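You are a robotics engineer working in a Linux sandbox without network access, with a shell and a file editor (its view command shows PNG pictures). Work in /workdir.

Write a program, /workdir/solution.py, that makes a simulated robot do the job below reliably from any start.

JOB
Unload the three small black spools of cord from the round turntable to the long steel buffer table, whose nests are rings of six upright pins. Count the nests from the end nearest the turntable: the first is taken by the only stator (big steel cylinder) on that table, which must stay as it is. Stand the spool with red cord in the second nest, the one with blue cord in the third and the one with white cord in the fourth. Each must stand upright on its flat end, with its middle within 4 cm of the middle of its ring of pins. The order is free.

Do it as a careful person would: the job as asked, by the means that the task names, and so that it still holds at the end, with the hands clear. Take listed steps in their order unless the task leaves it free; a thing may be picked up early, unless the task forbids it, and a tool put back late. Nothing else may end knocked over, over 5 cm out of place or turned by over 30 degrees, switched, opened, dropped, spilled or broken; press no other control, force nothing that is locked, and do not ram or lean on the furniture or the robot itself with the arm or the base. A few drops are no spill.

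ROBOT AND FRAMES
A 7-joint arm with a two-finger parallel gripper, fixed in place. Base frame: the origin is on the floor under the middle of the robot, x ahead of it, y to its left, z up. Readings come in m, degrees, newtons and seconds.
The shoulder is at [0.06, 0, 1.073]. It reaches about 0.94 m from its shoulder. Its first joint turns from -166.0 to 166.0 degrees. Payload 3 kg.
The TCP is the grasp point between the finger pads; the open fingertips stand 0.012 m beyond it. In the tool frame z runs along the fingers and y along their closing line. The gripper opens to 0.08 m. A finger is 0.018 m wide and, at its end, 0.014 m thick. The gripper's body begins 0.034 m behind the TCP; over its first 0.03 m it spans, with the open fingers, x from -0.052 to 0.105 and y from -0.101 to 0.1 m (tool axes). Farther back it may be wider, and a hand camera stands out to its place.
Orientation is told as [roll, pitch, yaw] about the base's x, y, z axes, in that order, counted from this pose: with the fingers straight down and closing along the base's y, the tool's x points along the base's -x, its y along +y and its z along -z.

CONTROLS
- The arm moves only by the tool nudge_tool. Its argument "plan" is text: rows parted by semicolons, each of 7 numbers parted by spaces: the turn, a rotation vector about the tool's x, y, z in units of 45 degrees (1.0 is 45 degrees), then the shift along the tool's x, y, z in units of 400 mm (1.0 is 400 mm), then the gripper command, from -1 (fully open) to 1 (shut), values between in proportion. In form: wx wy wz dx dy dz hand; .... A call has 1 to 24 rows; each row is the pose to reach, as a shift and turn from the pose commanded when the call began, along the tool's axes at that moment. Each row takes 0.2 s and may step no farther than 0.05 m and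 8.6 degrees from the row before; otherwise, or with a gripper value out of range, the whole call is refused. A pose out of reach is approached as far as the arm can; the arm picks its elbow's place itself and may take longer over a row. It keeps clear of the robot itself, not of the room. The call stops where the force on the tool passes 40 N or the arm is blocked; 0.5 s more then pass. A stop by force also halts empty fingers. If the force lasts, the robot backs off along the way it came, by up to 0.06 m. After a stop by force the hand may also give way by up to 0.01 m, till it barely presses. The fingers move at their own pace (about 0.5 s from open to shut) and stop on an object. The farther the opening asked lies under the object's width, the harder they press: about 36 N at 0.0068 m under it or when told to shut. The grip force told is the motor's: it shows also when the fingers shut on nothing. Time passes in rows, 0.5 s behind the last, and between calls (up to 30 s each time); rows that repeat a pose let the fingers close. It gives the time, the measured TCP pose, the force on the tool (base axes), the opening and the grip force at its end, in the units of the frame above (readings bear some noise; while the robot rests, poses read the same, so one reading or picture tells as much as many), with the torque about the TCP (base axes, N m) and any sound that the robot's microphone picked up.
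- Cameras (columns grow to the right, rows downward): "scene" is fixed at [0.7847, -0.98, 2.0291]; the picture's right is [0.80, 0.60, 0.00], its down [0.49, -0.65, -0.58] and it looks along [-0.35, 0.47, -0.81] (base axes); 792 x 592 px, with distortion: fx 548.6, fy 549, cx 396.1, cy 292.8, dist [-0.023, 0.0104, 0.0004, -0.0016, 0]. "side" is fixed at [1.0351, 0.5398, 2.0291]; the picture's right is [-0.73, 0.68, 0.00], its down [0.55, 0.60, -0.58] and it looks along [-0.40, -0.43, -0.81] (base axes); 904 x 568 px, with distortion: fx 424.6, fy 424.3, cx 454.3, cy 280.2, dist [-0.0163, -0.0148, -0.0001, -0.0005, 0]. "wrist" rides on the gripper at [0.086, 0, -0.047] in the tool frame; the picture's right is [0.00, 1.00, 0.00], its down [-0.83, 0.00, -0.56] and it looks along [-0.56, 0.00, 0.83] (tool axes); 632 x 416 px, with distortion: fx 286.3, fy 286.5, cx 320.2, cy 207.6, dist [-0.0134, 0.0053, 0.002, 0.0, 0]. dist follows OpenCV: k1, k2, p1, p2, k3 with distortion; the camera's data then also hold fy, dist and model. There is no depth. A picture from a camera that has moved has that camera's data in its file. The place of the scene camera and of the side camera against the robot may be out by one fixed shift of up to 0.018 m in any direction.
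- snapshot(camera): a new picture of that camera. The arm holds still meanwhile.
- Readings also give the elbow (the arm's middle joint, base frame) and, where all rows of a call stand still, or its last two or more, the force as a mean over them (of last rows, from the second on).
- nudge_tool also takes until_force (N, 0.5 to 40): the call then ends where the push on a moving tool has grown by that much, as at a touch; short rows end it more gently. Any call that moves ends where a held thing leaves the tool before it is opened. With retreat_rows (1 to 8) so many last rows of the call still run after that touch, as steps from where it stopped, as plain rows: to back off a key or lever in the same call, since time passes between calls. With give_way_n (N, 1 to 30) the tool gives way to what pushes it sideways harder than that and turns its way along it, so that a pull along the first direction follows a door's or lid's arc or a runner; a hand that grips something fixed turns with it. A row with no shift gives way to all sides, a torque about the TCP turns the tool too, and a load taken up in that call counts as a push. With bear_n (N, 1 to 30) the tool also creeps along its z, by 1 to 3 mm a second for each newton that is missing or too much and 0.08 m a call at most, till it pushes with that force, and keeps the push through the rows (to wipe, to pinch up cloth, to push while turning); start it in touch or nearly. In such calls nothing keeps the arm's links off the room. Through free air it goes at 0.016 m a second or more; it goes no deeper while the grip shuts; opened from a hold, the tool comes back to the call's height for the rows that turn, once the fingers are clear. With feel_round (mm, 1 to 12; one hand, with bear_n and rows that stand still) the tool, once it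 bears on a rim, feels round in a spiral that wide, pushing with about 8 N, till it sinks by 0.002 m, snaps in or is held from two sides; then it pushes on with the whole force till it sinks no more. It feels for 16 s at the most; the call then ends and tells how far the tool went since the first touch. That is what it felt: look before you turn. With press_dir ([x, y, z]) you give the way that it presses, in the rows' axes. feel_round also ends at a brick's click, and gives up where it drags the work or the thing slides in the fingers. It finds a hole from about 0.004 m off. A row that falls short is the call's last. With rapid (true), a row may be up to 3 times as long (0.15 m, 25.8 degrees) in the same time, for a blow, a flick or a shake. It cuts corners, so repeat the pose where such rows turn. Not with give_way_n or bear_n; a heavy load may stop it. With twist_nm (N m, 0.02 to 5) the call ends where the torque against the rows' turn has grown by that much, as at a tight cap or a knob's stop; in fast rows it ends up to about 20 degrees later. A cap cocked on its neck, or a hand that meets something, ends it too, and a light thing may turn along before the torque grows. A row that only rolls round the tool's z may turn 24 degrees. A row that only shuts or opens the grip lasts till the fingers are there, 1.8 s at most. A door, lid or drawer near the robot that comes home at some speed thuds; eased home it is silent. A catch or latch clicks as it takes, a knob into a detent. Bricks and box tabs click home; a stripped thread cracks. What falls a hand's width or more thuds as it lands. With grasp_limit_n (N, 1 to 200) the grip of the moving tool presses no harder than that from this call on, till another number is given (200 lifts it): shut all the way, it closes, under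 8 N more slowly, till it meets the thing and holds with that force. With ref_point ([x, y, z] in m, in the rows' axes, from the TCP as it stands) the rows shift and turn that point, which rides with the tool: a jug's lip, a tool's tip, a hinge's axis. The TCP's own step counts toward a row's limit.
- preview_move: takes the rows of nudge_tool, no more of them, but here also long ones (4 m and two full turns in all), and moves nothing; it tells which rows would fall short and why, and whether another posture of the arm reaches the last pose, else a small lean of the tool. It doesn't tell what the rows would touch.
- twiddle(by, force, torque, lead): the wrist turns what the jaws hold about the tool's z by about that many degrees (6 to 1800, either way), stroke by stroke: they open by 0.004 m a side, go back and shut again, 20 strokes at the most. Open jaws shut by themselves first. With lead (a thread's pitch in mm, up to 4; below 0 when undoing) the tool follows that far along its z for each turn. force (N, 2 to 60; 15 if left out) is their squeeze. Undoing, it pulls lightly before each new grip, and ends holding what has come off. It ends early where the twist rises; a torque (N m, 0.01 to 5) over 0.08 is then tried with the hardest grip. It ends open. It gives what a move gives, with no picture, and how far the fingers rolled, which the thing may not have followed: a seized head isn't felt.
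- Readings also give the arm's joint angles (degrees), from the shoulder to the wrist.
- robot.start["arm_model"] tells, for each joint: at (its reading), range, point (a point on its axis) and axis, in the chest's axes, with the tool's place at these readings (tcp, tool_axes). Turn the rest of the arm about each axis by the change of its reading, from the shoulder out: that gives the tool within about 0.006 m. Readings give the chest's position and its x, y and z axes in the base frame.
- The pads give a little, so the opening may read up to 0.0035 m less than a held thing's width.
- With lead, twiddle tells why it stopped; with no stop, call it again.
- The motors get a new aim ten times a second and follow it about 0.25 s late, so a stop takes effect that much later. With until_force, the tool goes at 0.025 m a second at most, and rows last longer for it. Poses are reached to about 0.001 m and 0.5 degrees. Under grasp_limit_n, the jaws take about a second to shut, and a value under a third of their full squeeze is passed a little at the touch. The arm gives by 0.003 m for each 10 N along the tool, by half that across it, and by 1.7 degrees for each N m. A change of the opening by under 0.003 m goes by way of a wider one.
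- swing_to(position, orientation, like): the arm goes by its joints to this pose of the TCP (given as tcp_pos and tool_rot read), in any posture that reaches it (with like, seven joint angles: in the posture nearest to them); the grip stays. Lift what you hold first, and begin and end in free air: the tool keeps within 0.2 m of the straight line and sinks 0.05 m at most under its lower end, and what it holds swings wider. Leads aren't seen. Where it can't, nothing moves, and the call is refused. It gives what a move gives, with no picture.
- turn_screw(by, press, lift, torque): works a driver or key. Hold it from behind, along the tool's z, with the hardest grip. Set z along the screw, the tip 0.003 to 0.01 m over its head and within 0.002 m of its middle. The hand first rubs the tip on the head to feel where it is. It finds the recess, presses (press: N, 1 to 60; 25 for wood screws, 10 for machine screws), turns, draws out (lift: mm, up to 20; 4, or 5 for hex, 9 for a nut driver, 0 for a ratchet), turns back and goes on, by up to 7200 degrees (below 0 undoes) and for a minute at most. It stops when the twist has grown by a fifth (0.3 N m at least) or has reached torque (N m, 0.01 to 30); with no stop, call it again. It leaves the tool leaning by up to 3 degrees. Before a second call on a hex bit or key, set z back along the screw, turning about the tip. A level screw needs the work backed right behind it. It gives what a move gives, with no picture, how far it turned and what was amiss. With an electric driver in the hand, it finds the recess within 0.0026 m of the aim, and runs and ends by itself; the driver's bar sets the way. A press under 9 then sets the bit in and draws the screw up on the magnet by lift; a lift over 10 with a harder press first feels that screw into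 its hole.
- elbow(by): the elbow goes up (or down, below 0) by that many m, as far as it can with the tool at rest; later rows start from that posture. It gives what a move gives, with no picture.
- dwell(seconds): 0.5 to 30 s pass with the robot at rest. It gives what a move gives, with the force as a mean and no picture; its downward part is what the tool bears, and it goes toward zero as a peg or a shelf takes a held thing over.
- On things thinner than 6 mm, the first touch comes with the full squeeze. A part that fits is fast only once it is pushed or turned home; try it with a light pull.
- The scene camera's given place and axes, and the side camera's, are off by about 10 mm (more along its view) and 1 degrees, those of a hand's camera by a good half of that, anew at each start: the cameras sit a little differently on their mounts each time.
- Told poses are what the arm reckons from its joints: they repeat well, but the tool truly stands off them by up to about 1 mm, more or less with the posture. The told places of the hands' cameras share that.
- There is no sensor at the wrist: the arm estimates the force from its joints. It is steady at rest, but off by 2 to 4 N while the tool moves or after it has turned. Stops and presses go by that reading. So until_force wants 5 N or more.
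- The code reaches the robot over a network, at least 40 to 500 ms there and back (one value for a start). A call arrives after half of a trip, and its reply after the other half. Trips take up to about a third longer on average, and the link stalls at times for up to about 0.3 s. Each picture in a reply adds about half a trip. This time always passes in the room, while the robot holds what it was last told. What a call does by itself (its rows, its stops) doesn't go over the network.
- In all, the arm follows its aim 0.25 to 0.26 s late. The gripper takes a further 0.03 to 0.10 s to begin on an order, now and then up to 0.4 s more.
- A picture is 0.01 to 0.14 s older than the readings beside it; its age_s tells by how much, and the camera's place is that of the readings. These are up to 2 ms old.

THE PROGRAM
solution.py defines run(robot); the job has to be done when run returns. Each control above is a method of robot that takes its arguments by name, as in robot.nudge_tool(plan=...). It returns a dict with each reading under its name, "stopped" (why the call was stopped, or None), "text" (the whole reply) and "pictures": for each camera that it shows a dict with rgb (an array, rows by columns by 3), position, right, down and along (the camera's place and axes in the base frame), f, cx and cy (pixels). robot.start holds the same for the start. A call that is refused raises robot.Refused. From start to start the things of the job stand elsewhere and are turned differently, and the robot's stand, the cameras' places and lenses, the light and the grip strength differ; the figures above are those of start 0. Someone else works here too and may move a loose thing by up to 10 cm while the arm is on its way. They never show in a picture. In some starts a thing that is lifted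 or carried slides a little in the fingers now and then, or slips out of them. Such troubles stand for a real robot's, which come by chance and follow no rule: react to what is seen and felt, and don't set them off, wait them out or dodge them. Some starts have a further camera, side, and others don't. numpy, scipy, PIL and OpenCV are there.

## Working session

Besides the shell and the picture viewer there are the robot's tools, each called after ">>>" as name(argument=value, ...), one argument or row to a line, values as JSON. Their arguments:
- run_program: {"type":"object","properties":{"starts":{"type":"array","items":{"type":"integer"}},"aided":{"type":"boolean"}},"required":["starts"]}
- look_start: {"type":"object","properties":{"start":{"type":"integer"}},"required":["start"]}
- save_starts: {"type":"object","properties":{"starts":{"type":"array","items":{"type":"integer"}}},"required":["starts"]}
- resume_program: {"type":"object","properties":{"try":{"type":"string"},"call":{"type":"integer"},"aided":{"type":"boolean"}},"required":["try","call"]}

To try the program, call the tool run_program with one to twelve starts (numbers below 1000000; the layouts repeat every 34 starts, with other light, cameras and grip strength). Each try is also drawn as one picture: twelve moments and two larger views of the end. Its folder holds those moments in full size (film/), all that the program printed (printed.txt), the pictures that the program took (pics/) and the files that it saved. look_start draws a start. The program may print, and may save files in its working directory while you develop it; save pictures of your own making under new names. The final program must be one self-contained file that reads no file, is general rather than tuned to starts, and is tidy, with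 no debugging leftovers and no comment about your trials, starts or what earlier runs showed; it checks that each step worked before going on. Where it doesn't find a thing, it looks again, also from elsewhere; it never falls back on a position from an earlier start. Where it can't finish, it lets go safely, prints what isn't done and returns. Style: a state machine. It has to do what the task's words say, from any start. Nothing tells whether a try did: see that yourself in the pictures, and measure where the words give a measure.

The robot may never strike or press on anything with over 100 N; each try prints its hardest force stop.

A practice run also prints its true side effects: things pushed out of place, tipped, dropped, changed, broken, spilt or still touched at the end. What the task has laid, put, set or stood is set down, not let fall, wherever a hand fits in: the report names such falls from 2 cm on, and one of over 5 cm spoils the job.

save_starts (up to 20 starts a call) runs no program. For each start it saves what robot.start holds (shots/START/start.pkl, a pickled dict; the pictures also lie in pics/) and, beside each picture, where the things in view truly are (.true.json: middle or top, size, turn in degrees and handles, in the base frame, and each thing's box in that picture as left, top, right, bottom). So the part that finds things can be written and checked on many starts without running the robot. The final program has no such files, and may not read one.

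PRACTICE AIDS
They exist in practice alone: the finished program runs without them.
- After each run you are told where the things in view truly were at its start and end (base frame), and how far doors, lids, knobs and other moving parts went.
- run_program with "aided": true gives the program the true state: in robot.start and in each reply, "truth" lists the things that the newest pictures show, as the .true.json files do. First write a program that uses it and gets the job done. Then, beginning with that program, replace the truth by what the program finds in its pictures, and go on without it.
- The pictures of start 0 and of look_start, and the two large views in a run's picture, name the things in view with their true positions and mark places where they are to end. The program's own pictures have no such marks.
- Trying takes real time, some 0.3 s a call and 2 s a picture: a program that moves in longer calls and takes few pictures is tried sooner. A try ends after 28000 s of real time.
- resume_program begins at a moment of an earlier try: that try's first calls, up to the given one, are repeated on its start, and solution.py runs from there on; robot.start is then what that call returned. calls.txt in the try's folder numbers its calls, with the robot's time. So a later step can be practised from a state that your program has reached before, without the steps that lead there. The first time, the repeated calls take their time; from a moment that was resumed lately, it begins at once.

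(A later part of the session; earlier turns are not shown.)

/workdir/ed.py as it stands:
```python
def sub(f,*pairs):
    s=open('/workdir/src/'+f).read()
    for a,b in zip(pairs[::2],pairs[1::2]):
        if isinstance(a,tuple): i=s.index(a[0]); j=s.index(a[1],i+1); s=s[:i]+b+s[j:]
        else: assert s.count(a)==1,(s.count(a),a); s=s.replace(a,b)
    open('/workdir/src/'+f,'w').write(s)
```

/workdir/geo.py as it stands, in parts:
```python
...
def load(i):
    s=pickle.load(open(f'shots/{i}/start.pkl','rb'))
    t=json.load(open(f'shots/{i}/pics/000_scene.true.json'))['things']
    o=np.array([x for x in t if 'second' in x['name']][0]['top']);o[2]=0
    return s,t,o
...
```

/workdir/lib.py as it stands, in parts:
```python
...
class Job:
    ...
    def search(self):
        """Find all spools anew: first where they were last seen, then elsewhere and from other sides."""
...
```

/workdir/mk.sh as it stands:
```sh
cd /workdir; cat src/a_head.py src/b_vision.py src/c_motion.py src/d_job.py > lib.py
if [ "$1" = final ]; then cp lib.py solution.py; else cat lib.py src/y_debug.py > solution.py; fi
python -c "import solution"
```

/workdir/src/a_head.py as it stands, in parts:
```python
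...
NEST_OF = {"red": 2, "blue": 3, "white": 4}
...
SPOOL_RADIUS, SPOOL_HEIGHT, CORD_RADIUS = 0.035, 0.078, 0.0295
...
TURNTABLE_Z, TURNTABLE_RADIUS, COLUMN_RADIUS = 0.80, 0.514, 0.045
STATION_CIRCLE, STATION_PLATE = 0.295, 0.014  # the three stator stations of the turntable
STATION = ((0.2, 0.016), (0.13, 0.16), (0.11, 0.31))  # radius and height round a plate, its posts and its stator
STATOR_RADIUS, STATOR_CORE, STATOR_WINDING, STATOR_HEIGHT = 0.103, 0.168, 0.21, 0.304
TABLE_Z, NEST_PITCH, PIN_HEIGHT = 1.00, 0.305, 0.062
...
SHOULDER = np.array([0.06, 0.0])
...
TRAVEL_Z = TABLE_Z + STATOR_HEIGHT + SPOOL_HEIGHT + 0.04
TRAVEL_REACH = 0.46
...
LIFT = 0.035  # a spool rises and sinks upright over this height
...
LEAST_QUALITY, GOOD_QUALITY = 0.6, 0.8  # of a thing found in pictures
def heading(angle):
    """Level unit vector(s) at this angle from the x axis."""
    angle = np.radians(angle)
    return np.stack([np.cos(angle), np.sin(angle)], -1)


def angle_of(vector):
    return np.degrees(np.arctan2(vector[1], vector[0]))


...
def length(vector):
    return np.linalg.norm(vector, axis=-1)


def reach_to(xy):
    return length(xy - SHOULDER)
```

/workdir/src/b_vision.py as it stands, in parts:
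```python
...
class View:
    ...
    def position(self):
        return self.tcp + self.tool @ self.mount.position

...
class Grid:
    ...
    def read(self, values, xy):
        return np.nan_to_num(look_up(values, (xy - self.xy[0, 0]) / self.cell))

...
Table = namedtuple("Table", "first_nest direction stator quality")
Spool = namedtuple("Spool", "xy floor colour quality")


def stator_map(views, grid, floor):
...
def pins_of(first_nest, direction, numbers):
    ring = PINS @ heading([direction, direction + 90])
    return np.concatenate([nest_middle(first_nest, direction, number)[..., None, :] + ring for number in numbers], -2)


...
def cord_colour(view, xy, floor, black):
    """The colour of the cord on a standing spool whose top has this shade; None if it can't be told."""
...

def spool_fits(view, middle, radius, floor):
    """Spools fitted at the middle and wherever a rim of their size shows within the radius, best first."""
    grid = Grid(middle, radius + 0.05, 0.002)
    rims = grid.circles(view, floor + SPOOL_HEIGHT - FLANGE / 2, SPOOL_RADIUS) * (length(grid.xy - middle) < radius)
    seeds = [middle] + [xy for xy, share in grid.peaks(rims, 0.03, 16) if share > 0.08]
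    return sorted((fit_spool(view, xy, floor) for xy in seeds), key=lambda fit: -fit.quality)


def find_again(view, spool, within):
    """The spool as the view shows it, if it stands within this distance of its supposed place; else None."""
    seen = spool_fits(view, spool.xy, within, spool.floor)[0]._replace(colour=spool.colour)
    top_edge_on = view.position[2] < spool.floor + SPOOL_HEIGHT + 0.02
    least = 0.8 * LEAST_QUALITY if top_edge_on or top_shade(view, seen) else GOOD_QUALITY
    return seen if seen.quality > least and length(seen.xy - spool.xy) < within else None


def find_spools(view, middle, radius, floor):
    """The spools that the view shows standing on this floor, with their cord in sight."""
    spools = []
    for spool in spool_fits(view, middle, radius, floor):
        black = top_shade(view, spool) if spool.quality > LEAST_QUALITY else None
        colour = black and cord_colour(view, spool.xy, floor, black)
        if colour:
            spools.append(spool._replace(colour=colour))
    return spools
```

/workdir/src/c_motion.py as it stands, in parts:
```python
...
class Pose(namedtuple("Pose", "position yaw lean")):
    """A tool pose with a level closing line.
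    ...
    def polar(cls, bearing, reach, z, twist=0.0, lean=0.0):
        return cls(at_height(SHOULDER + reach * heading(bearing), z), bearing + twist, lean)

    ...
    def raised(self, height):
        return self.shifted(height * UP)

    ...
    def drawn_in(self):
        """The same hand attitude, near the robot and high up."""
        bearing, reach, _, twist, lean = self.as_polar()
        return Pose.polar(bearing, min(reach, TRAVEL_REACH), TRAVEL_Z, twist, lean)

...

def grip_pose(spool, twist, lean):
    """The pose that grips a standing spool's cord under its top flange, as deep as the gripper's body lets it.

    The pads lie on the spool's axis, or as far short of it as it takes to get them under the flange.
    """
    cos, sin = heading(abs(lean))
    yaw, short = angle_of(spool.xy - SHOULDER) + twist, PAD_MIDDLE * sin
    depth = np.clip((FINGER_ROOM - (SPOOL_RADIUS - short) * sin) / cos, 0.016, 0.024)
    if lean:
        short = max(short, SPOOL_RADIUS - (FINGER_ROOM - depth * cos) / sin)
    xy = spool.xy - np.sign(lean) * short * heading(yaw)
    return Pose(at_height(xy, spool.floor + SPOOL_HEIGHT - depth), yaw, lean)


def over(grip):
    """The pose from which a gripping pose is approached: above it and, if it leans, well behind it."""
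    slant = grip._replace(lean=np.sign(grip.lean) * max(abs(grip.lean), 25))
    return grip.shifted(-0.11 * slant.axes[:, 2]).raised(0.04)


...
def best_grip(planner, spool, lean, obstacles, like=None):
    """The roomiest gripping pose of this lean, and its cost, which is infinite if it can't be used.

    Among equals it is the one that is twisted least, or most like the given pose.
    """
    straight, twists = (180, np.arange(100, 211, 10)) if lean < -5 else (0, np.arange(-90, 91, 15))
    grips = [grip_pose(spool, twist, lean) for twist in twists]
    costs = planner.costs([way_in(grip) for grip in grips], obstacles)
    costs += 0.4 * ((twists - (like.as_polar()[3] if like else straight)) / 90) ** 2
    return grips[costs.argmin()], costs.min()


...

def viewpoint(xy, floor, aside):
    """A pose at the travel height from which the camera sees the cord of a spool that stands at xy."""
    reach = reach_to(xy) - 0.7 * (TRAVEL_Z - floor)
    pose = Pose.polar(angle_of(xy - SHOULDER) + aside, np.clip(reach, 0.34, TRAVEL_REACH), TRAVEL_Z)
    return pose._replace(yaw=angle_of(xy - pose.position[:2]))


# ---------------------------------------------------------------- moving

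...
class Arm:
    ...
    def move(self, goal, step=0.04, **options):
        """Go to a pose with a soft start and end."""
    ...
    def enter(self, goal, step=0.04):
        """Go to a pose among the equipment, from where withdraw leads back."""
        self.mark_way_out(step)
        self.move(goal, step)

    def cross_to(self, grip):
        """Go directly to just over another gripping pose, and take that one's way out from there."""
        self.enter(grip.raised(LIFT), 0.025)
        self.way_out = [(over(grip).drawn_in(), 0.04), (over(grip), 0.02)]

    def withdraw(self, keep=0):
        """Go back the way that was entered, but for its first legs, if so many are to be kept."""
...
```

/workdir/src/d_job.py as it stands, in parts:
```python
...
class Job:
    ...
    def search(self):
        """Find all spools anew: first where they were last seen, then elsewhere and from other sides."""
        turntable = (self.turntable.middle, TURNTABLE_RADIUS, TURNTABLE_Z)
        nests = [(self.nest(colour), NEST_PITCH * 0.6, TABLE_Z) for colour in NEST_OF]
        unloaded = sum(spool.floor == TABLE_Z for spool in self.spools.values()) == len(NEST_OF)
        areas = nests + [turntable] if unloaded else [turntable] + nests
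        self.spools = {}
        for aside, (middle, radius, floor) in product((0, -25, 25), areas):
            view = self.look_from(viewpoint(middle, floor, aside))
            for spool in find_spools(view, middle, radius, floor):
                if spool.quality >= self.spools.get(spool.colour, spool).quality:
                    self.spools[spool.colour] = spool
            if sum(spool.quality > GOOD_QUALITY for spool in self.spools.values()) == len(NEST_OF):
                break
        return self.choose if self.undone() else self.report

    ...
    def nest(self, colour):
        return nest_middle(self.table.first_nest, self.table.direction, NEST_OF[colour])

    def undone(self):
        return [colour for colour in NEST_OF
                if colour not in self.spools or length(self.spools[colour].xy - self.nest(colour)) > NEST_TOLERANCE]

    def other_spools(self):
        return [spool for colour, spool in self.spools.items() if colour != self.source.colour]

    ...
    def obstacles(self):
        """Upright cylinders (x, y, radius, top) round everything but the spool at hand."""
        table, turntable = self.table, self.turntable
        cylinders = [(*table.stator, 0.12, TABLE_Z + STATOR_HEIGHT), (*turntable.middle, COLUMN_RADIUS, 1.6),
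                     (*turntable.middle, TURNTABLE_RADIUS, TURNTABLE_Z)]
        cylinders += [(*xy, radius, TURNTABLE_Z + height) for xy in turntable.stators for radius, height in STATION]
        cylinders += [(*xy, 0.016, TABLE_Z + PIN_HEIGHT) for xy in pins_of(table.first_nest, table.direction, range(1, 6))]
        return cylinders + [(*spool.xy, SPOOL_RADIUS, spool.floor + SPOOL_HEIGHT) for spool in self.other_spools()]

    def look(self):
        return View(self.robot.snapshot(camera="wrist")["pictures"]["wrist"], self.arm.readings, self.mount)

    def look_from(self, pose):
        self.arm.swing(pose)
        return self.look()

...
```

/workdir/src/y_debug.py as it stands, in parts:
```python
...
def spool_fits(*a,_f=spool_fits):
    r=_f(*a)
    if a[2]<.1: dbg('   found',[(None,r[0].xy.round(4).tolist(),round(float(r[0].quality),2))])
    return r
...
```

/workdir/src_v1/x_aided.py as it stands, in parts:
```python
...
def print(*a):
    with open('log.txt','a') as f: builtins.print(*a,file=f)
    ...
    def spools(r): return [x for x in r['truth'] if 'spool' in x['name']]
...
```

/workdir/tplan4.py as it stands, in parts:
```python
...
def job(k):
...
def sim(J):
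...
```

```bash
cd /workdir && python - <<'E'
from ed import sub
sub('a_head.py',"STATION = ((0.2, 0.016), (0.13, 0.16), (0.11, 0.31))  # radius and height round a plate, its posts and its stator\n",
"PLATE_CORNER, POST_RING, POST_HEIGHT = 0.2, 0.112, 0.16  # a station's square plate and its six posts\n")
sub('c_motion.py',"np.arange(100, 211, 10)) if lean < -5 else (0, np.arange(-90, 91, 15))","np.arange(100, 206, 5)) if lean < -5 else (0, np.arange(-90, 91, 10))",
'''        self.enter(grip.raised(LIFT), 0.025)
        self.way_out = [(over(grip).drawn_in(), 0.04), (over(grip), 0.02)]
''','''        self.way_out = [(over(grip).drawn_in(), 0.04), (over(grip), 0.02)]
        self.move(grip.raised(LIFT), 0.025)
''',
"def grip_pose(spool, twist, lean):",'''def equipment(turntable, table):
    """Upright cylinders (x, y, radius, top) round the turntable and all that stands up from it and the table."""
    cylinders = [(*turntable.middle, TURNTABLE_RADIUS, TURNTABLE_Z), (*turntable.middle, COLUMN_RADIUS, 1.6)]
    for xy in turntable.stators:
        posts = xy + POST_RING * heading(angle_of(xy - turntable.middle) + np.arange(0, 360, 60))
        cylinders += [(*post, 0.014, TURNTABLE_Z + POST_HEIGHT) for post in posts]
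        cylinders += [(*xy, PLATE_CORNER, TURNTABLE_Z + STATION_PLATE + 0.002),
                      (*xy, STATOR_RADIUS + 0.007, TURNTABLE_Z + STATOR_HEIGHT + 0.006)]
    pins = pins_of(table.first_nest, table.direction, range(1, 6))
    cylinders += [(*pin, 0.016, TABLE_Z + PIN_HEIGHT) for pin in pins]
    return cylinders + [(*table.stator, STATOR_RADIUS + 0.017, TABLE_Z + STATOR_HEIGHT)]


def grip_pose(spool, twist, lean):''')
sub('d_job.py',("        table, turntable = self.table, self.turntable\n","    def look(self):"),
'''        spools = [(*spool.xy, SPOOL_RADIUS, spool.floor + SPOOL_HEIGHT) for spool in self.other_spools()]
        return equipment(self.turntable, self.table) + spools

''',
("        turntable = (self.turntable.middle, TURNTABLE_RADIUS, TURNTABLE_Z)\n","        return self.choose if self.undone()"),
'''        areas = [Area(self.turntable.middle, TURNTABLE_RADIUS, TURNTABLE_Z)]
        areas += [Area(self.nest(colour), NEST_PITCH * 0.6, TABLE_Z) for colour in NEST_OF]
        looks = sorted(product(areas, (0, -25, 25)), key=lambda look: look[1] != 0 or not self.spools_in(look[0]))
        self.spools = {}
        for area, aside in looks:
            if len(self.spools) == len(NEST_OF) and all(s.quality > GOOD_QUALITY for s in self.spools_in(area)):
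                continue
            for spool in find_spools(self.look_from(viewpoint(area, aside)), area):
                if spool.quality >= self.spools.get(spool.colour, spool).quality:
                    self.spools[spool.colour] = spool
''',
"    def other_spools(self):",'''    def spools_in(self, area):
        return [spool for spool in self.spools.values() if length(spool.xy - area.middle) < area.radius]

    def other_spools(self):''')
sub('c_motion.py',("def viewpoint(","# ---------------------------------------------------------------- moving"),'''def viewpoint(area, aside):
    """A pose at the travel height from which the camera sees the cord of spools that stand in the area."""
    reach = reach_to(area.middle) - 0.7 * (TRAVEL_Z - area.floor)
    pose = Pose.polar(angle_of(area.middle - SHOULDER) + aside, np.clip(reach, 0.34, TRAVEL_REACH), TRAVEL_Z)
    return pose._replace(yaw=angle_of(area.middle - pose.position[:2]))


''')
sub('b_vision.py','Spool = namedtuple("Spool", "xy floor colour quality")\n','Spool = namedtuple("Spool", "xy floor colour quality")\nArea = namedtuple("Area", "middle radius floor")\n',
'''def spool_fits(view, middle, radius, floor):
    """Spools fitted at the middle and wherever a rim of their size shows within the radius, best first."""
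''','''def spool_fits(view, area):
    """Spools fitted at the area's middle and wherever a rim of their size shows in it, best first."""
    middle, radius, floor = area
''',"spool_fits(view, spool.xy, within, spool.floor)","spool_fits(view, Area(spool.xy, within, spool.floor))",
"def find_spools(view, middle, radius, floor):","def find_spools(view, area):","standing on this floor, with","standing in the area, with",
"in spool_fits(view, middle, radius, floor):","in spool_fits(view, area):")
sub('y_debug.py',"if a[2]<.1","if a[1].radius<.1")
E
sh mk.sh; OMP_NUM_THREADS=1 python tplan4.py | awk 'NR<=9 || /STEEP|FAIL|HIGH/'; cat > tmove3.py <<'E'
from tmove import *
S,F=pickle.load(open('/tmp/moves.pkl','rb'))
def f(a):
    k,c,xy=a; J=job(k); J.spools[c]=Spool(xy,.8,c,1)
    if c=='white':
        for o in('red','blue'): J.spools[o]=Spool(J.nest(o),1.,o,1)
    return '%d %s r%.3f'%(k,c[0],reach_to(xy))+sim(J)
hard=[s for s,f_ in zip(S,F) if f_ is None or abs(f_)>10]
with Pool(2) as p: R=p.map(f,hard)
print(len(R)); print('\n'.join(r for r in R if 'FAIL' in r or 'STEEP' in r or 'HIGH' in r))
E
OMP_NUM_THREADS=1 timeout 500 python tmove3.py
```

```text
0 | b-10 41/30 | r10 25/12 | w-35 19/22 R10/9 STEEP 17s
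1 | b0 40/29 | r0 40/29 | w-10 27/29 R37/9 10s
2 | b0 40/27 | r0 20/28 | w-35 33/49 s15:34 | w-10 41/36 15s
3 | b0 40/28 | r0 40/28 | w-35 33/49 s14:34 | w-10 41/31 11s
4 | b-10 40/31 | r0 32/28 | w-45 23/49 s20:23 | w-10 41/25 18s
5 | r0 23/28 | b-10 41/31 | w-30 40/47 s9:70 | w-10 41/38 14s
6 | r0 35/27 | b-10 31/30 | w-35 34/49 s14:36 | w-10 41/37 12s
7 | r0 26/28 | b0 40/27 | w-10 34/38 5s
8 | r-10 25/24 | b-10 32/30 | w-45 25/49 s14:25 | w0 40/29 16s
Still running in the background as job /tmp/bash_jobs.1000/e9b316006714 (pid 5280).
```

```bash
tail -n +10 /tmp/bash_jobs.1000/e9b316006714/stdout; cat /tmp/bash_jobs.1000/e9b316006714/stderr | tail -5
```

```text
No further spool is in sight and in reach.
No further spool is in sight and in reach.
No further spool is in sight and in reach.
No further spool is in sight and in reach.
No further spool is in sight and in reach.
No further spool is in sight and in reach.
No further spool is in sight and in reach.
No further spool is in sight and in reach.
No further spool is in sight and in reach.
No further spool is in sight and in reach.
No further spool is in sight and in reach.
No further spool is in sight and in reach.
84
0 w r0.899 | w40 10/18 R9/151 s19:10 | w-35 49/22 R179/9 STEEP 11s
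0 w r0.865 | w-35 15/22 R40/9 STEEP 6s
3 w r0.934 FAIL 4s
3 w r0.947 FAIL 4s
8 w r0.960 FAIL 4s
8 w r0.928 FAIL 4s
8 w r0.964 FAIL 5s
8 w r0.943 FAIL 4s
10 w r0.930 FAIL 5s
16 w r0.918 FAIL 5s
20 w r0.930 FAIL 6s
23 w r0.958 FAIL 6s
27 w r0.957 FAIL 6s
28 w r0.953 FAIL 6s
```

>>> run_program(
  starts=[170,172,173,174,175,176,178,183,189,191,197,198],
)

```text
start 170: the program crashed; ended at 39 s after 18 calls; force stops 0; side effects: none; picture: runs/018_start170/film.png
truly, at the start (base frame, m): lacing cord spool middle [0.682, 0.352, 0.839], turned 71.0 degrees; buffer table second nest top [0.666, -0.44, 1.0], turned 45.0 degrees; lacing cord spool middle [0.545, 0.468, 0.839], turned 67.0 degrees; buffer table third nest top [0.45, -0.656, 1.0], turned 45.0 degrees; lacing cord spool middle [0.728, 0.588, 0.839], turned 52.0 degrees; buffer table fourth nest top [0.235, -0.871, 1.0], turned 45.0 degrees; stator middle [0.841, -0.296, 1.152], turned 138.0 degrees
truly, at the end (base frame, m): lacing cord spool middle [0.682, 0.352, 0.839], turned 71.0 degrees; buffer table second nest top [0.666, -0.44, 1.0], turned 45.0 degrees; lacing cord spool middle [0.545, 0.468, 0.839], turned 67.0 degrees; buffer table third nest top [0.45, -0.656, 1.0], turned 45.0 degrees; lacing cord spool middle [0.728, 0.588, 0.839], turned 52.0 degrees; buffer table fourth nest top [0.235, -0.871, 1.0], turned 45.0 degrees; stator middle [0.841, -0.296, 1.152], turned 138.0 degrees
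Traceback (most recent call last):
  File "solution.py", line 1092, in run
    Job(_R(robot)).run()
    ~~~~~~~~~~~~~~~~~~^^
  File "solution.py", line 795, in run
    state = state()
  File "solution.py", line 1061, in g
    return f(self,*a,**k)
  File "solution.py", line 829, in search
    for spool in find_spools(self.look_from(viewpoint(area, aside)), area):
                 ~~~~~~~~~~~^^^^^^^^^^^^^^^^^^^^^^^^^^^^^^^^^^^^^^^^^^^^^^
  File "solution.py", line 1077, in find_spools
    r=_fs(*a); dbg('   found',[(s.colour,s.xy.round(4).tolist(),round(float(s.quality),2)) for s in r]); return r
  File "solution.py", line 434, in find_spools
    colour = black and cord_colour(view, spool.xy, floor, black)
                                                   ^^^^^
NameError: name 'floor' is not defined. Did you mean: 'float'?

start 172: the program crashed; ended at 39 s after 18 calls; force stops 0; side effects: none; picture: runs/018_start172/film.png
truly, at the start (base frame, m): lacing cord spool middle [0.484, 0.491, 0.839], turned 157.0 degrees; buffer table second nest top [0.454, -0.298, 1.0], turned 45.0 degrees; lacing cord spool middle [0.219, 0.566, 0.839], turned -165.0 degrees; buffer table third nest top [0.238, -0.514, 1.0], turned 45.0 degrees; lacing cord spool middle [0.468, 0.753, 0.839], turned -95.0 degrees; buffer table fourth nest top [0.022, -0.73, 1.0], turned 45.0 degrees; stator middle [0.718, -0.195, 1.152], turned 61.0 degrees
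truly, at the end (base frame, m): lacing cord spool middle [0.484, 0.491, 0.839], turned 157.0 degrees; buffer table second nest top [0.454, -0.298, 1.0], turned 45.0 degrees; lacing cord spool middle [0.219, 0.566, 0.839], turned -165.0 degrees; buffer table third nest top [0.238, -0.514, 1.0], turned 45.0 degrees; lacing cord spool middle [0.468, 0.753, 0.839], turned -95.0 degrees; buffer table fourth nest top [0.022, -0.73, 1.0], turned 45.0 degrees; stator middle [0.718, -0.195, 1.152], turned 61.0 degrees
Traceback (most recent call last):
  File "solution.py", line 1092, in run
    Job(_R(robot)).run()
    ~~~~~~~~~~~~~~~~~~^^
  File "solution.py", line 795, in run
    state = state()
  File "solution.py", line 1061, in g
    return f(self,*a,**k)
  File "solution.py", line 829, in search
    for spool in find_spools(self.look_from(viewpoint(area, aside)), area):
                 ~~~~~~~~~~~^^^^^^^^^^^^^^^^^^^^^^^^^^^^^^^^^^^^^^^^^^^^^^
  File "solution.py", line 1077, in find_spools
    r=_fs(*a); dbg('   found',[(s.colour,s.xy.round(4).tolist(),round(float(s.quality),2)) for s in r]); return r
  File "solution.py", line 434, in find_spools
    colour = black and cord_colour(view, spool.xy, floor, black)
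                                                   ^^^^^
NameError: name 'floor' is not defined. Did you mean: 'float'?

start 173: the program crashed; ended at 29 s after 17 calls; force stops 0; side effects: none; picture: runs/018_start173/film.png
truly, at the start (base frame, m): lacing cord spool middle [0.477, 0.577, 0.839], turned 80.0 degrees; buffer table second nest top [0.525, -0.299, 1.0], turned 45.0 degrees; lacing cord spool middle [0.217, 0.629, 0.839], turned 137.0 degrees; buffer table third nest top [0.309, -0.514, 1.0], turned 45.0 degrees; lacing cord spool middle [0.538, 0.734, 0.839], turned -79.0 degrees; buffer table fourth nest top [0.093, -0.73, 1.0], turned 45.0 degrees; stator middle [0.772, -0.146, 1.152], turned 176.0 degrees
truly, at the end (base frame, m): lacing cord spool middle [0.477, 0.577, 0.839], turned 80.0 degrees; buffer table second nest top [0.525, -0.299, 1.0], turned 45.0 degrees; lacing cord spool middle [0.217, 0.629, 0.839], turned 137.0 degrees; buffer table third nest top [0.309, -0.514, 1.0], turned 45.0 degrees; lacing cord spool middle [0.538, 0.734, 0.839], turned -79.0 degrees; buffer table fourth nest top [0.093, -0.73, 1.0], turned 45.0 degrees; stator middle [0.772, -0.146, 1.152], turned 176.0 degrees
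Traceback (most recent call last):
  File "solution.py", line 1092, in run
    Job(_R(robot)).run()
    ~~~~~~~~~~~~~~~~~~^^
  File "solution.py", line 795, in run
    state = state()
  File "solution.py", line 1061, in g
    return f(self,*a,**k)
  File "solution.py", line 829, in search
    for spool in find_spools(self.look_from(viewpoint(area, aside)), area):
                 ~~~~~~~~~~~^^^^^^^^^^^^^^^^^^^^^^^^^^^^^^^^^^^^^^^^^^^^^^
  File "solution.py", line 1077, in find_spools
    r=_fs(*a); dbg('   found',[(s.colour,s.xy.round(4).tolist(),round(float(s.quality),2)) for s in r]); return r
  File "solution.py", line 434, in find_spools
    colour = black and cord_colour(view, spool.xy, floor, black)
                                                   ^^^^^
NameError: name 'floor' is not defined. Did you mean: 'float'?

start 174: the program crashed; ended at 35 s after 18 calls; force stops 0; side effects: none; picture: runs/018_start174/film.png
truly, at the start (base frame, m): lacing cord spool middle [0.502, 0.488, 0.839], turned 45.0 degrees; buffer table second nest top [0.525, -0.369, 1.0], turned 45.0 degrees; lacing cord spool middle [0.401, 0.549, 0.839], turned -160.0 degrees; buffer table third nest top [0.309, -0.585, 1.0], turned 45.0 degrees; lacing cord spool middle [0.617, 0.668, 0.839], turned -135.0 degrees; buffer table fourth nest top [0.093, -0.8, 1.0], turned 45.0 degrees; stator middle [0.726, -0.065, 1.152], turned -118.0 degrees
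truly, at the end (base frame, m): lacing cord spool middle [0.502, 0.488, 0.839], turned 45.0 degrees; buffer table second nest top [0.525, -0.369, 1.0], turned 45.0 degrees; lacing cord spool middle [0.401, 0.549, 0.839], turned -160.0 degrees; buffer table third nest top [0.309, -0.585, 1.0], turned 45.0 degrees; lacing cord spool middle [0.617, 0.668, 0.839], turned -135.0 degrees; buffer table fourth nest top [0.093, -0.8, 1.0], turned 45.0 degrees; stator middle [0.726, -0.065, 1.152], turned -118.0 degrees
Traceback (most recent call last):
  File "solution.py", line 1092, in run
    Job(_R(robot)).run()
    ~~~~~~~~~~~~~~~~~~^^
  File "solution.py", line 795, in run
    state = state()
  File "solution.py", line 1061, in g
    return f(self,*a,**k)
  File "solution.py", line 829, in search
    for spool in find_spools(self.look_from(viewpoint(area, aside)), area):
                 ~~~~~~~~~~~^^^^^^^^^^^^^^^^^^^^^^^^^^^^^^^^^^^^^^^^^^^^^^
  File "solution.py", line 1077, in find_spools
    r=_fs(*a); dbg('   found',[(s.colour,s.xy.round(4).tolist(),round(float(s.quality),2)) for s in r]); return r
  File "solution.py", line 434, in find_spools
    colour = black and cord_colour(view, spool.xy, floor, black)
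                                                   ^^^^^
NameError: name 'floor' is not defined. Did you mean: 'float'?

start 175: the program crashed; ended at 34 s after 18 calls; force stops 0; side effects: none; picture: runs/018_start175/film.png
truly, at the start (base frame, m): lacing cord spool middle [0.517, 0.595, 0.839], turned 133.0 degrees; buffer table second nest top [0.489, -0.192, 1.0], turned 45.0 degrees; lacing cord spool middle [0.255, 0.785, 0.839], turned 20.0 degrees; buffer table third nest top [0.274, -0.408, 1.0], turned 45.0 degrees; lacing cord spool middle [0.402, 0.788, 0.839], turned -53.0 degrees; buffer table fourth nest top [0.058, -0.624, 1.0], turned 45.0 degrees; stator middle [0.61, 0.09, 1.152], turned 28.0 degrees
truly, at the end (base frame, m): lacing cord spool middle [0.517, 0.595, 0.839], turned 133.0 degrees; buffer table second nest top [0.489, -0.192, 1.0], turned 45.0 degrees; lacing cord spool middle [0.255, 0.785, 0.839], turned 20.0 degrees; buffer table third nest top [0.274, -0.408, 1.0], turned 45.0 degrees; lacing cord spool middle [0.402, 0.788, 0.839], turned -53.0 degrees; buffer table fourth nest top [0.058, -0.624, 1.0], turned 45.0 degrees; stator middle [0.61, 0.09, 1.152], turned 28.0 degrees
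Traceback (most recent call last):
  File "solution.py", line 1092, in run
    Job(_R(robot)).run()
    ~~~~~~~~~~~~~~~~~~^^
  File "solution.py", line 795, in run
    state = state()
  File "solution.py", line 1061, in g
    return f(self,*a,**k)
  File "solution.py", line 829, in search
    for spool in find_spools(self.look_from(viewpoint(area, aside)), area):
                 ~~~~~~~~~~~^^^^^^^^^^^^^^^^^^^^^^^^^^^^^^^^^^^^^^^^^^^^^^
  File "solution.py", line 1077, in find_spools
    r=_fs(*a); dbg('   found',[(s.colour,s.xy.round(4).tolist(),round(float(s.quality),2)) for s in r]); return r
  File "solution.py", line 434, in find_spools
    colour = black and cord_colour(view, spool.xy, floor, black)
                                                   ^^^^^
NameError: name 'floor' is not defined. Did you mean: 'float'?

start 176: the program crashed; ended at 31 s after 17 calls; force stops 0; side effects: none; picture: runs/018_start176/film.png
truly, at the start (base frame, m): lacing cord spool middle [0.411, 0.514, 0.839], turned 89.0 degrees; buffer table second nest top [0.419, -0.263, 1.0], turned 45.0 degrees; lacing cord spool middle [0.084, 0.781, 0.839], turned 120.0 degrees; buffer table third nest top [0.203, -0.479, 1.0], turned 45.0 degrees; lacing cord spool middle [0.435, 0.776, 0.839], turned -156.0 degrees; buffer table fourth nest top [-0.013, -0.694, 1.0], turned 45.0 degrees; stator middle [0.634, -0.047, 1.152], turned 33.0 degrees
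truly, at the end (base frame, m): lacing cord spool middle [0.411, 0.514, 0.839], turned 89.0 degrees; buffer table second nest top [0.419, -0.263, 1.0], turned 45.0 degrees; lacing cord spool middle [0.084, 0.781, 0.839], turned 120.0 degrees; buffer table third nest top [0.203, -0.479, 1.0], turned 45.0 degrees; lacing cord spool middle [0.435, 0.776, 0.839], turned -156.0 degrees; buffer table fourth nest top [-0.013, -0.694, 1.0], turned 45.0 degrees; stator middle [0.634, -0.047, 1.152], turned 33.0 degrees
Traceback (most recent call last):
  File "solution.py", line 1092, in run
    Job(_R(robot)).run()
    ~~~~~~~~~~~~~~~~~~^^
  File "solution.py", line 795, in run
    state = state()
  File "solution.py", line 1061, in g
    return f(self,*a,**k)
  File "solution.py", line 829, in search
    for spool in find_spools(self.look_from(viewpoint(area, aside)), area):
                 ~~~~~~~~~~~^^^^^^^^^^^^^^^^^^^^^^^^^^^^^^^^^^^^^^^^^^^^^^
  File "solution.py", line 1077, in find_spools
    r=_fs(*a); dbg('   found',[(s.colour,s.xy.round(4).tolist(),round(float(s.quality),2)) for s in r]); return r
  File "solution.py", line 434, in find_spools
    colour = black and cord_colour(view, spool.xy, floor, black)
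                                                   ^^^^^
NameError: name 'floor' is not defined. Did you mean: 'float'?

start 178: the program crashed; ended at 32 s after 18 calls; force stops 0; side effects: none; picture: runs/018_start178/film.png
truly, at the start (base frame, m): lacing cord spool middle [0.429, 0.686, 0.839], turned 135.0 degrees; buffer table second nest top [0.454, -0.228, 1.0], turned 45.0 degrees; lacing cord spool middle [0.151, 0.793, 0.839], turned -78.0 degrees; buffer table third nest top [0.238, -0.443, 1.0], turned 45.0 degrees; lacing cord spool middle [0.478, 0.803, 0.839], turned 162.0 degrees; buffer table fourth nest top [0.022, -0.659, 1.0], turned 45.0 degrees; stator middle [0.632, -0.078, 1.152], turned -101.0 degrees
truly, at the end (base frame, m): lacing cord spool middle [0.429, 0.686, 0.839], turned 135.0 degrees; buffer table second nest top [0.454, -0.228, 1.0], turned 45.0 degrees; lacing cord spool middle [0.151, 0.793, 0.839], turned -78.0 degrees; buffer table third nest top [0.238, -0.443, 1.0], turned 45.0 degrees; lacing cord spool middle [0.478, 0.803, 0.839], turned 162.0 degrees; buffer table fourth nest top [0.022, -0.659, 1.0], turned 45.0 degrees; stator middle [0.632, -0.078, 1.152], turned -101.0 degrees
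Traceback (most recent call last):
  File "solution.py", line 1092, in run
    Job(_R(robot)).run()
    ~~~~~~~~~~~~~~~~~~^^
  File "solution.py", line 795, in run
    state = state()
  File "solution.py", line 1061, in g
    return f(self,*a,**k)
  File "solution.py", line 829, in search
    for spool in find_spools(self.look_from(viewpoint(area, aside)), area):
                 ~~~~~~~~~~~^^^^^^^^^^^^^^^^^^^^^^^^^^^^^^^^^^^^^^^^^^^^^^
  File "solution.py", line 1077, in find_spools
    r=_fs(*a); dbg('   found',[(s.colour,s.xy.round(4).tolist(),round(float(s.quality),2)) for s in r]); return r
  File "solution.py", line 434, in find_spools
    colour = black and cord_colour(view, spool.xy, floor, black)
                                                   ^^^^^
NameError: name 'floor' is not defined. Did you mean: 'float'?

start 183: the program crashed; ended at 33 s after 18 calls; force stops 0; side effects: none; picture: runs/018_start183/film.png
truly, at the start (base frame, m): lacing cord spool middle [0.477, 0.505, 0.839], turned 51.0 degrees; buffer table second nest top [0.454, -0.298, 1.0], turned 45.0 degrees; lacing cord spool middle [0.192, 0.612, 0.839], turned 82.0 degrees; buffer table third nest top [0.238, -0.514, 1.0], turned 45.0 degrees; lacing cord spool middle [0.45, 0.779, 0.839], turned 135.0 degrees; buffer table fourth nest top [0.022, -0.73, 1.0], turned 45.0 degrees; stator middle [0.631, -0.155, 1.152], turned 36.0 degrees
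truly, at the end (base frame, m): lacing cord spool middle [0.477, 0.505, 0.839], turned 51.0 degrees; buffer table second nest top [0.454, -0.298, 1.0], turned 45.0 degrees; lacing cord spool middle [0.192, 0.612, 0.839], turned 82.0 degrees; buffer table third nest top [0.238, -0.514, 1.0], turned 45.0 degrees; lacing cord spool middle [0.45, 0.779, 0.839], turned 135.0 degrees; buffer table fourth nest top [0.022, -0.73, 1.0], turned 45.0 degrees; stator middle [0.631, -0.155, 1.152], turned 36.0 degrees
Traceback (most recent call last):
  File "solution.py", line 1092, in run
    Job(_R(robot)).run()
    ~~~~~~~~~~~~~~~~~~^^
  File "solution.py", line 795, in run
    state = state()
  File "solution.py", line 1061, in g
    return f(self,*a,**k)
  File "solution.py", line 829, in search
    for spool in find_spools(self.look_from(viewpoint(area, aside)), area):
                 ~~~~~~~~~~~^^^^^^^^^^^^^^^^^^^^^^^^^^^^^^^^^^^^^^^^^^^^^^
  File "solution.py", line 1077, in find_spools
    r=_fs(*a); dbg('   found',[(s.colour,s.xy.round(4).tolist(),round(float(s.quality),2)) for s in r]); return r
  File "solution.py", line 434, in find_spools
    colour = black and cord_colour(view, spool.xy, floor, black)
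                                                   ^^^^^
NameError: name 'floor' is not defined. Did you mean: 'float'?

start 189: the program crashed; ended at 35 s after 17 calls; force stops 0; side effects: none; picture: runs/018_start189/film.png
truly, at the start (base frame, m): lacing cord spool middle [0.564, 0.401, 0.839], turned -132.0 degrees; buffer table second nest top [0.525, -0.369, 1.0], turned 45.0 degrees; lacing cord spool middle [0.316, 0.522, 0.839], turned -142.0 degrees; buffer table third nest top [0.309, -0.585, 1.0], turned 45.0 degrees; lacing cord spool middle [0.544, 0.699, 0.839], turned 34.0 degrees; buffer table fourth nest top [0.093, -0.8, 1.0], turned 45.0 degrees; stator middle [0.698, -0.233, 1.152], turned -41.0 degrees
truly, at the end (base frame, m): lacing cord spool middle [0.564, 0.401, 0.839], turned -132.0 degrees; buffer table second nest top [0.525, -0.369, 1.0], turned 45.0 degrees; lacing cord spool middle [0.316, 0.522, 0.839], turned -142.0 degrees; buffer table third nest top [0.309, -0.585, 1.0], turned 45.0 degrees; lacing cord spool middle [0.544, 0.699, 0.839], turned 34.0 degrees; buffer table fourth nest top [0.093, -0.8, 1.0], turned 45.0 degrees; stator middle [0.698, -0.233, 1.152], turned -41.0 degrees
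Traceback (most recent call last):
  File "solution.py", line 1092, in run
    Job(_R(robot)).run()
    ~~~~~~~~~~~~~~~~~~^^
  File "solution.py", line 795, in run
    state = state()
  File "solution.py", line 1061, in g
    return f(self,*a,**k)
  File "solution.py", line 829, in search
    for spool in find_spools(self.look_from(viewpoint(area, aside)), area):
                 ~~~~~~~~~~~^^^^^^^^^^^^^^^^^^^^^^^^^^^^^^^^^^^^^^^^^^^^^^
  File "solution.py", line 1077, in find_spools
    r=_fs(*a); dbg('   found',[(s.colour,s.xy.round(4).tolist(),round(float(s.quality),2)) for s in r]); return r
  File "solution.py", line 434, in find_spools
    colour = black and cord_colour(view, spool.xy, floor, black)
                                                   ^^^^^
NameError: name 'floor' is not defined. Did you mean: 'float'?

start 191: the program crashed; ended at 31 s after 18 calls; force stops 0; side effects: none; picture: runs/018_start191/film.png
truly, at the start (base frame, m): lacing cord spool middle [0.539, 0.433, 0.839], turned -58.0 degrees; buffer table second nest top [0.525, -0.369, 1.0], turned 45.0 degrees; lacing cord spool middle [0.306, 0.486, 0.839], turned 122.0 degrees; buffer table third nest top [0.309, -0.585, 1.0], turned 45.0 degrees; lacing cord spool middle [0.507, 0.641, 0.839], turned 75.0 degrees; buffer table fourth nest top [0.093, -0.8, 1.0], turned 45.0 degrees; stator middle [0.704, -0.221, 1.152], turned -85.0 degrees
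truly, at the end (base frame, m): lacing cord spool middle [0.539, 0.433, 0.839], turned -58.0 degrees; buffer table second nest top [0.525, -0.369, 1.0], turned 45.0 degrees; lacing cord spool middle [0.306, 0.486, 0.839], turned 122.0 degrees; buffer table third nest top [0.309, -0.585, 1.0], turned 45.0 degrees; lacing cord spool middle [0.507, 0.641, 0.839], turned 75.0 degrees; buffer table fourth nest top [0.093, -0.8, 1.0], turned 45.0 degrees; stator middle [0.704, -0.221, 1.152], turned -85.0 degrees
Traceback (most recent call last):
  File "solution.py", line 1092, in run
    Job(_R(robot)).run()
    ~~~~~~~~~~~~~~~~~~^^
  File "solution.py", line 795, in run
    state = state()
  File "solution.py", line 1061, in g
    return f(self,*a,**k)
  File "solution.py", line 829, in search
    for spool in find_spools(self.look_from(viewpoint(area, aside)), area):
                 ~~~~~~~~~~~^^^^^^^^^^^^^^^^^^^^^^^^^^^^^^^^^^^^^^^^^^^^^^
  File "solution.py", line 1077, in find_spools
    r=_fs(*a); dbg('   found',[(s.colour,s.xy.round(4).tolist(),round(float(s.quality),2)) for s in r]); return r
  File "solution.py", line 434, in find_spools
    colour = black and cord_colour(view, spool.xy, floor, black)
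                                                   ^^^^^
NameError: name 'floor' is not defined. Did you mean: 'float'?

start 197: the program crashed; ended at 36 s after 18 calls; force stops 0; side effects: none; picture: runs/018_start197/film.png
truly, at the start (base frame, m): lacing cord spool middle [0.456, 0.586, 0.839], turned -69.0 degrees; buffer table second nest top [0.419, -0.192, 1.0], turned 45.0 degrees; lacing cord spool middle [0.133, 0.851, 0.839], turned 113.0 degrees; buffer table third nest top [0.203, -0.408, 1.0], turned 45.0 degrees; lacing cord spool middle [0.379, 0.816, 0.839], turned 80.0 degrees; buffer table fourth nest top [-0.013, -0.624, 1.0], turned 45.0 degrees; stator middle [0.637, 0.018, 1.152], turned 16.0 degrees
truly, at the end (base frame, m): lacing cord spool middle [0.456, 0.586, 0.839], turned -69.0 degrees; buffer table second nest top [0.419, -0.192, 1.0], turned 45.0 degrees; lacing cord spool middle [0.133, 0.851, 0.839], turned 113.0 degrees; buffer table third nest top [0.203, -0.408, 1.0], turned 45.0 degrees; lacing cord spool middle [0.379, 0.816, 0.839], turned 80.0 degrees; buffer table fourth nest top [-0.013, -0.624, 1.0], turned 45.0 degrees; stator middle [0.637, 0.018, 1.152], turned 16.0 degrees
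Traceback (most recent call last):
  File "solution.py", line 1092, in run
    Job(_R(robot)).run()
    ~~~~~~~~~~~~~~~~~~^^
  File "solution.py", line 795, in run
    state = state()
  File "solution.py", line 1061, in g
    return f(self,*a,**k)
  File "solution.py", line 829, in search
    for spool in find_spools(self.look_from(viewpoint(area, aside)), area):
                 ~~~~~~~~~~~^^^^^^^^^^^^^^^^^^^^^^^^^^^^^^^^^^^^^^^^^^^^^^
  File "solution.py", line 1077, in find_spools
    r=_fs(*a); dbg('   found',[(s.colour,s.xy.round(4).tolist(),round(float(s.quality),2)) for s in r]); return r
  File "solution.py", line 434, in find_spools
    colour = black and cord_colour(view, spool.xy, floor, black)
                                                   ^^^^^
NameError: name 'floor' is not defined. Did you mean: 'float'?

start 198: the program crashed; ended at 30 s after 18 calls; force stops 0; side effects: none; picture: runs/018_start198/film.png
truly, at the start (base frame, m): lacing cord spool middle [0.392, 0.671, 0.839], turned 69.0 degrees; buffer table second nest top [0.454, -0.228, 1.0], turned 45.0 degrees; lacing cord spool middle [0.173, 0.726, 0.839], turned 71.0 degrees; buffer table third nest top [0.238, -0.443, 1.0], turned 45.0 degrees; lacing cord spool middle [0.446, 0.8, 0.839], turned -61.0 degrees; buffer table fourth nest top [0.023, -0.659, 1.0], turned 45.0 degrees; stator middle [0.747, 0.08, 1.152], turned 62.0 degrees
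truly, at the end (base frame, m): lacing cord spool middle [0.392, 0.671, 0.839], turned 69.0 degrees; buffer table second nest top [0.454, -0.228, 1.0], turned 45.0 degrees; lacing cord spool middle [0.173, 0.726, 0.839], turned 71.0 degrees; buffer table third nest top [0.238, -0.443, 1.0], turned 45.0 degrees; lacing cord spool middle [0.446, 0.8, 0.839], turned -61.0 degrees; buffer table fourth nest top [0.023, -0.659, 1.0], turned 45.0 degrees; stator middle [0.747, 0.08, 1.152], turned 62.0 degrees
Traceback (most recent call last):
  File "solution.py", line 1092, in run
    Job(_R(robot)).run()
    ~~~~~~~~~~~~~~~~~~^^
  File "solution.py", line 795, in run
    state = state()
  File "solution.py", line 1061, in g
    return f(self,*a,**k)
  File "solution.py", line 829, in search
    for spool in find_spools(self.look_from(viewpoint(area, aside)), area):
                 ~~~~~~~~~~~^^^^^^^^^^^^^^^^^^^^^^^^^^^^^^^^^^^^^^^^^^^^^^
  File "solution.py", line 1077, in find_spools
    r=_fs(*a); dbg('   found',[(s.colour,s.xy.round(4).tolist(),round(float(s.quality),2)) for s in r]); return r
  File "solution.py", line 434, in find_spools
    colour = black and cord_colour(view, spool.xy, floor, black)
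                                                   ^^^^^
NameError: name 'floor' is not defined. Did you mean: 'float'?
```

```bash
cd /workdir; python ana.py 'runs/018*'
```

```text
018_start170 
018_start172 
018_start173 
018_start174 
018_start175 
018_start176 
018_start178 
018_start183 
018_start189 
018_start191 
018_start197 
018_start198 
```

```bash
cd /workdir && cat > lint.py <<'E'
import dis,builtins,types,re,lib
src=open('lib.py').read()
def walk(c):
    for i in dis.get_instructions(c):
        if i.opname=='LOAD_GLOBAL' and not hasattr(lib,i.argval) and not hasattr(builtins,i.argval): print('UNDEFINED',c.co_name,i.argval)
    for k in c.co_consts:
        if isinstance(k,types.CodeType): walk(k)
walk(compile(src,'lib.py','exec'))
for n in set(vars(lib))|set(re.findall(r'def (\w+)',src)):
    if not n.startswith('__') and len(re.findall(r'\b'+n+r'\b',src))<2: print('UNUSED',n)
for n in set(re.findall(r'self\.(?:arm\.)?(\w+)',src)):
    if not re.search(r'def '+n+r'\b|\b'+n+r'\b[^\n(]* = |namedtuple\(.*\b'+n+r'\b',src) and not n.startswith('_'): print('NOATTR',n)
for i,l in enumerate(src.split('\n')):
    if len(l)>120: print('LONG',i+1,len(l))
E
echo 'python lint.py' >> mk.sh; python - <<'E'
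from ed import sub
sub('b_vision.py',"cord_colour(view, spool.xy, floor, black)","cord_colour(view, spool.xy, spool.floor, black)")
E
sh mk.sh
```

```text
LONG 892 122
```

>>> run_program(
  starts=[174],
)

```text
start 174: the program ran to its end; ended at 329 s after 153 calls; force stops 0; side effects: none; picture: runs/019_start174/film.png
truly, at the start (base frame, m): lacing cord spool middle [0.502, 0.488, 0.839], turned 45.0 degrees; buffer table second nest top [0.525, -0.369, 1.0], turned 45.0 degrees; lacing cord spool middle [0.401, 0.549, 0.839], turned -160.0 degrees; buffer table third nest top [0.309, -0.585, 1.0], turned 45.0 degrees; lacing cord spool middle [0.617, 0.668, 0.839], turned -135.0 degrees; buffer table fourth nest top [0.093, -0.8, 1.0], turned 45.0 degrees; stator middle [0.726, -0.065, 1.152], turned -118.0 degrees
truly, at the end (base frame, m): lacing cord spool middle [0.523, -0.364, 1.039], turned 9.0 degrees; buffer table second nest top [0.525, -0.369, 1.0], turned 45.0 degrees; lacing cord spool middle [0.309, -0.589, 1.039], turned 89.0 degrees; buffer table third nest top [0.309, -0.585, 1.0], turned 45.0 degrees; lacing cord spool middle [0.092, -0.802, 1.039], turned 64.0 degrees; buffer table fourth nest top [0.093, -0.8, 1.0], turned 45.0 degrees; stator middle [0.726, -0.065, 1.152], turned -118.0 degrees
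truly, parts that move: rotary table turns from 0 (shut) to 360 (open) degrees: 0 at the start, 0 to 0 on the way, -0 at the end
leave: the arm fell short of a pose
Done: all three spools stand in their nests.
```

```bash
cd /workdir && python ana.py 'runs/019*'; grep -B24 -A6 "== recover" runs/019_start174/log.txt | cut -c1-230
```

```text
019_start174 b L-10 r40/31 tilt9 r L0 r31/28 w L-40 r18/49 w L-10 r41/29 tilt9 RECOVER
   109 nudge 232.2 [0.43, 0.5697, 0.8534] [0.0, 10.0, -122.6] F [0.1, -1.5, 0.8] gap 0.0574 28.0 [55.2, 34.8, 1.9, 105.6, -2.0, 29.6, -179.1]  
   110 nudge 233.7 [0.4303, 0.5697, 0.8885] [0.1, 9.9, -123.1] F [-0.2, 0.2, -2.2] gap 0.0574 28.3 [56.3, 31.2, 0.7, 105.6, -0.8, 33.3, -179.4]  
== carry
   111 nudge 235.7 [0.404, 0.5308, 0.9935] [0.0, 9.9, -123.1] F [0.4, 1.3, -1.7] gap 0.0574 27.7 [54.5, 14.5, 2.7, 114.2, -1.1, 41.4, -179.1]  
   112 nudge 239.0 [0.3112, 0.3836, 1.4216] [0.0, 10.0, -123.1] F [-0.7, -0.5, -0.5] gap 0.0574 27.9 [55.5, -13.9, 1.0, 83.5, 0.3, 100.3, -180.3]  
   113 swing 241.8 [0.5036, -0.1183, 1.4221] [0.1, 9.8, 154.5] F [1.3, 1.5, -3.1] gap 0.0574 27.6 [-11.2, -13.4, -2.1, 82.9, -2.7, 100.9, -168.5]  
   114 swing 244.9 [0.0886, -0.459, 1.4219] [0.2, 10.1, 72.3] F [0.4, -1.7, -3.5] gap 0.0574 28.3 [-79.3, -13.0, -3.9, 82.4, -5.4, 101.4, -157.0]  
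   115 nudge 247.8 [0.1094, -0.7522, 1.1938] [-0.3, 10.0, 72.2] F [0.5, 0.0, -2.9] gap 0.0574 28.4 [-83.6, 36.9, -3.2, 49.5, -1.6, 84.3, -158.1]  
   116 nudge 249.9 [0.0935, -0.7965, 1.0889] [0.2, 9.8, 72.8] F [-0.7, -1.5, -1.9] gap 0.0574 27.4 [-85.2, 47.4, -3.2, 47.0, -1.3, 76.5, -159.8]  
== check_hold
   117 snapshot # 30
   tilt 8.814714232260139
== set_down
   118 nudge 253.7 [0.0944, -0.7962, 1.0707] [-0.2, 9.8, 72.8] F [-1.6, 0.4, 0.3] gap 0.0574 28.0 [-85.2, 46.2, -3.0, 51.9, -1.0, 72.7, -159.7] stopped in row 13: the force on the tool changed by as much as was ask 
   119 nudge 255.5 [0.0943, -0.7962, 1.0708] [-0.1, 10.3, 72.3] F [0.0, -0.4, 0.6] gap 0.0574 28.2 [-85.0, 45.7, -3.2, 52.8, -1.2, 71.9, -159.1] stopped in row 5: the force on the tool changed by as much as was aske 
== release
   120 nudge 257.5 [0.0937, -0.797, 1.0708] [-0.1, 10.2, 72.3] F [1.0, 0.2, -0.5] gap 0.0689 16.3 [-85.1, 46.0, -3.2, 52.3, -1.2, 72.1, -159.1]  
   121 nudge 263.0 [0.0939, -0.7963, 1.0695] [0.1, 11.1, 72.4] F [-1.2, -0.7, 23.1] gap 0.0691 16.9 [-84.8, 45.0, -3.4, 54.5, -1.6, 70.2, -158.9]  
   122 nudge 265.4 [0.0939, -0.796, 1.0694] [0.1, 11.0, 72.4] F [2.0, 0.5, 1.1] gap 0.072 0.1 [-84.8, 44.7, -3.4, 54.9, -1.6, 70.1, -159.0]  
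   123 nudge 270.9 [0.0947, -0.7946, 1.0461] [-0.1, 8.9, 72.3] F [1.7, -1.3, 12.5] gap 0.072 0.1 [-85.2, 46.5, -3.0, 54.7, -0.9, 70.6, -159.2]  
   124 nudge 273.1 [0.0941, -0.7951, 1.0461] [0.0, 8.6, 72.3] F [-1.1, -0.3, -1.5] gap 0.0799 0.0 [-85.2, 46.8, -3.0, 53.9, -0.9, 71.2, -159.2]  
== leave
   125 snapshot # 31
   126 nudge 275.9 [0.0968, -0.7877, 1.0857] [0.0, 8.6, 72.3] F [-1.8, 1.8, -1.4] gap 0.0799 0.1 [-85.0, 45.0, -3.0, 51.4, -1.0, 75.6, -159.1]  
== recover
   127 nudge 277.4 [0.0967, -0.7878, 1.0858] [0.0, 8.6, 72.3] F [-1.8, 2.1, -0.6] gap 0.0799 0.1 [-85.0, 45.0, -3.0, 51.4, -1.0, 75.6, -159.1]  
   128 nudge 279.6 [0.1099, -0.7521, 1.1942] [0.3, 10.3, 72.3] F [-2.0, 0.7, -2.7] gap 0.0799 0.2 [-83.3, 36.7, -3.4, 49.8, -2.1, 84.2, -158.1]  
   129 nudge 282.8 [0.0867, -0.4583, 1.4217] [-0.3, 10.1, 72.2] F [0.8, 1.7, -3.8] gap 0.0799 0.1 [-78.6, -13.4, -4.9, 82.8, -5.1, 101.1, -157.1]  
== search
   130 swing 285.7 [0.5001, -0.1306, 1.4222] [0.0, 5.2, 62.9] F [-3.3, -1.9, -0.1] gap 0.0799 0.1 [-22.0, -3.9, 7.5, 69.0, -5.0, 115.8, -79.5]  
   131 swing 288.7 [0.3335, 0.3705, 1.4225] [-0.2, 0.0, 53.5] F [-1.4, -0.2, -2.1] gap 0.0799 0.0 [51.1, -4.4, 2.3, 69.8, -0.1, 114.7, -0.1]  
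```

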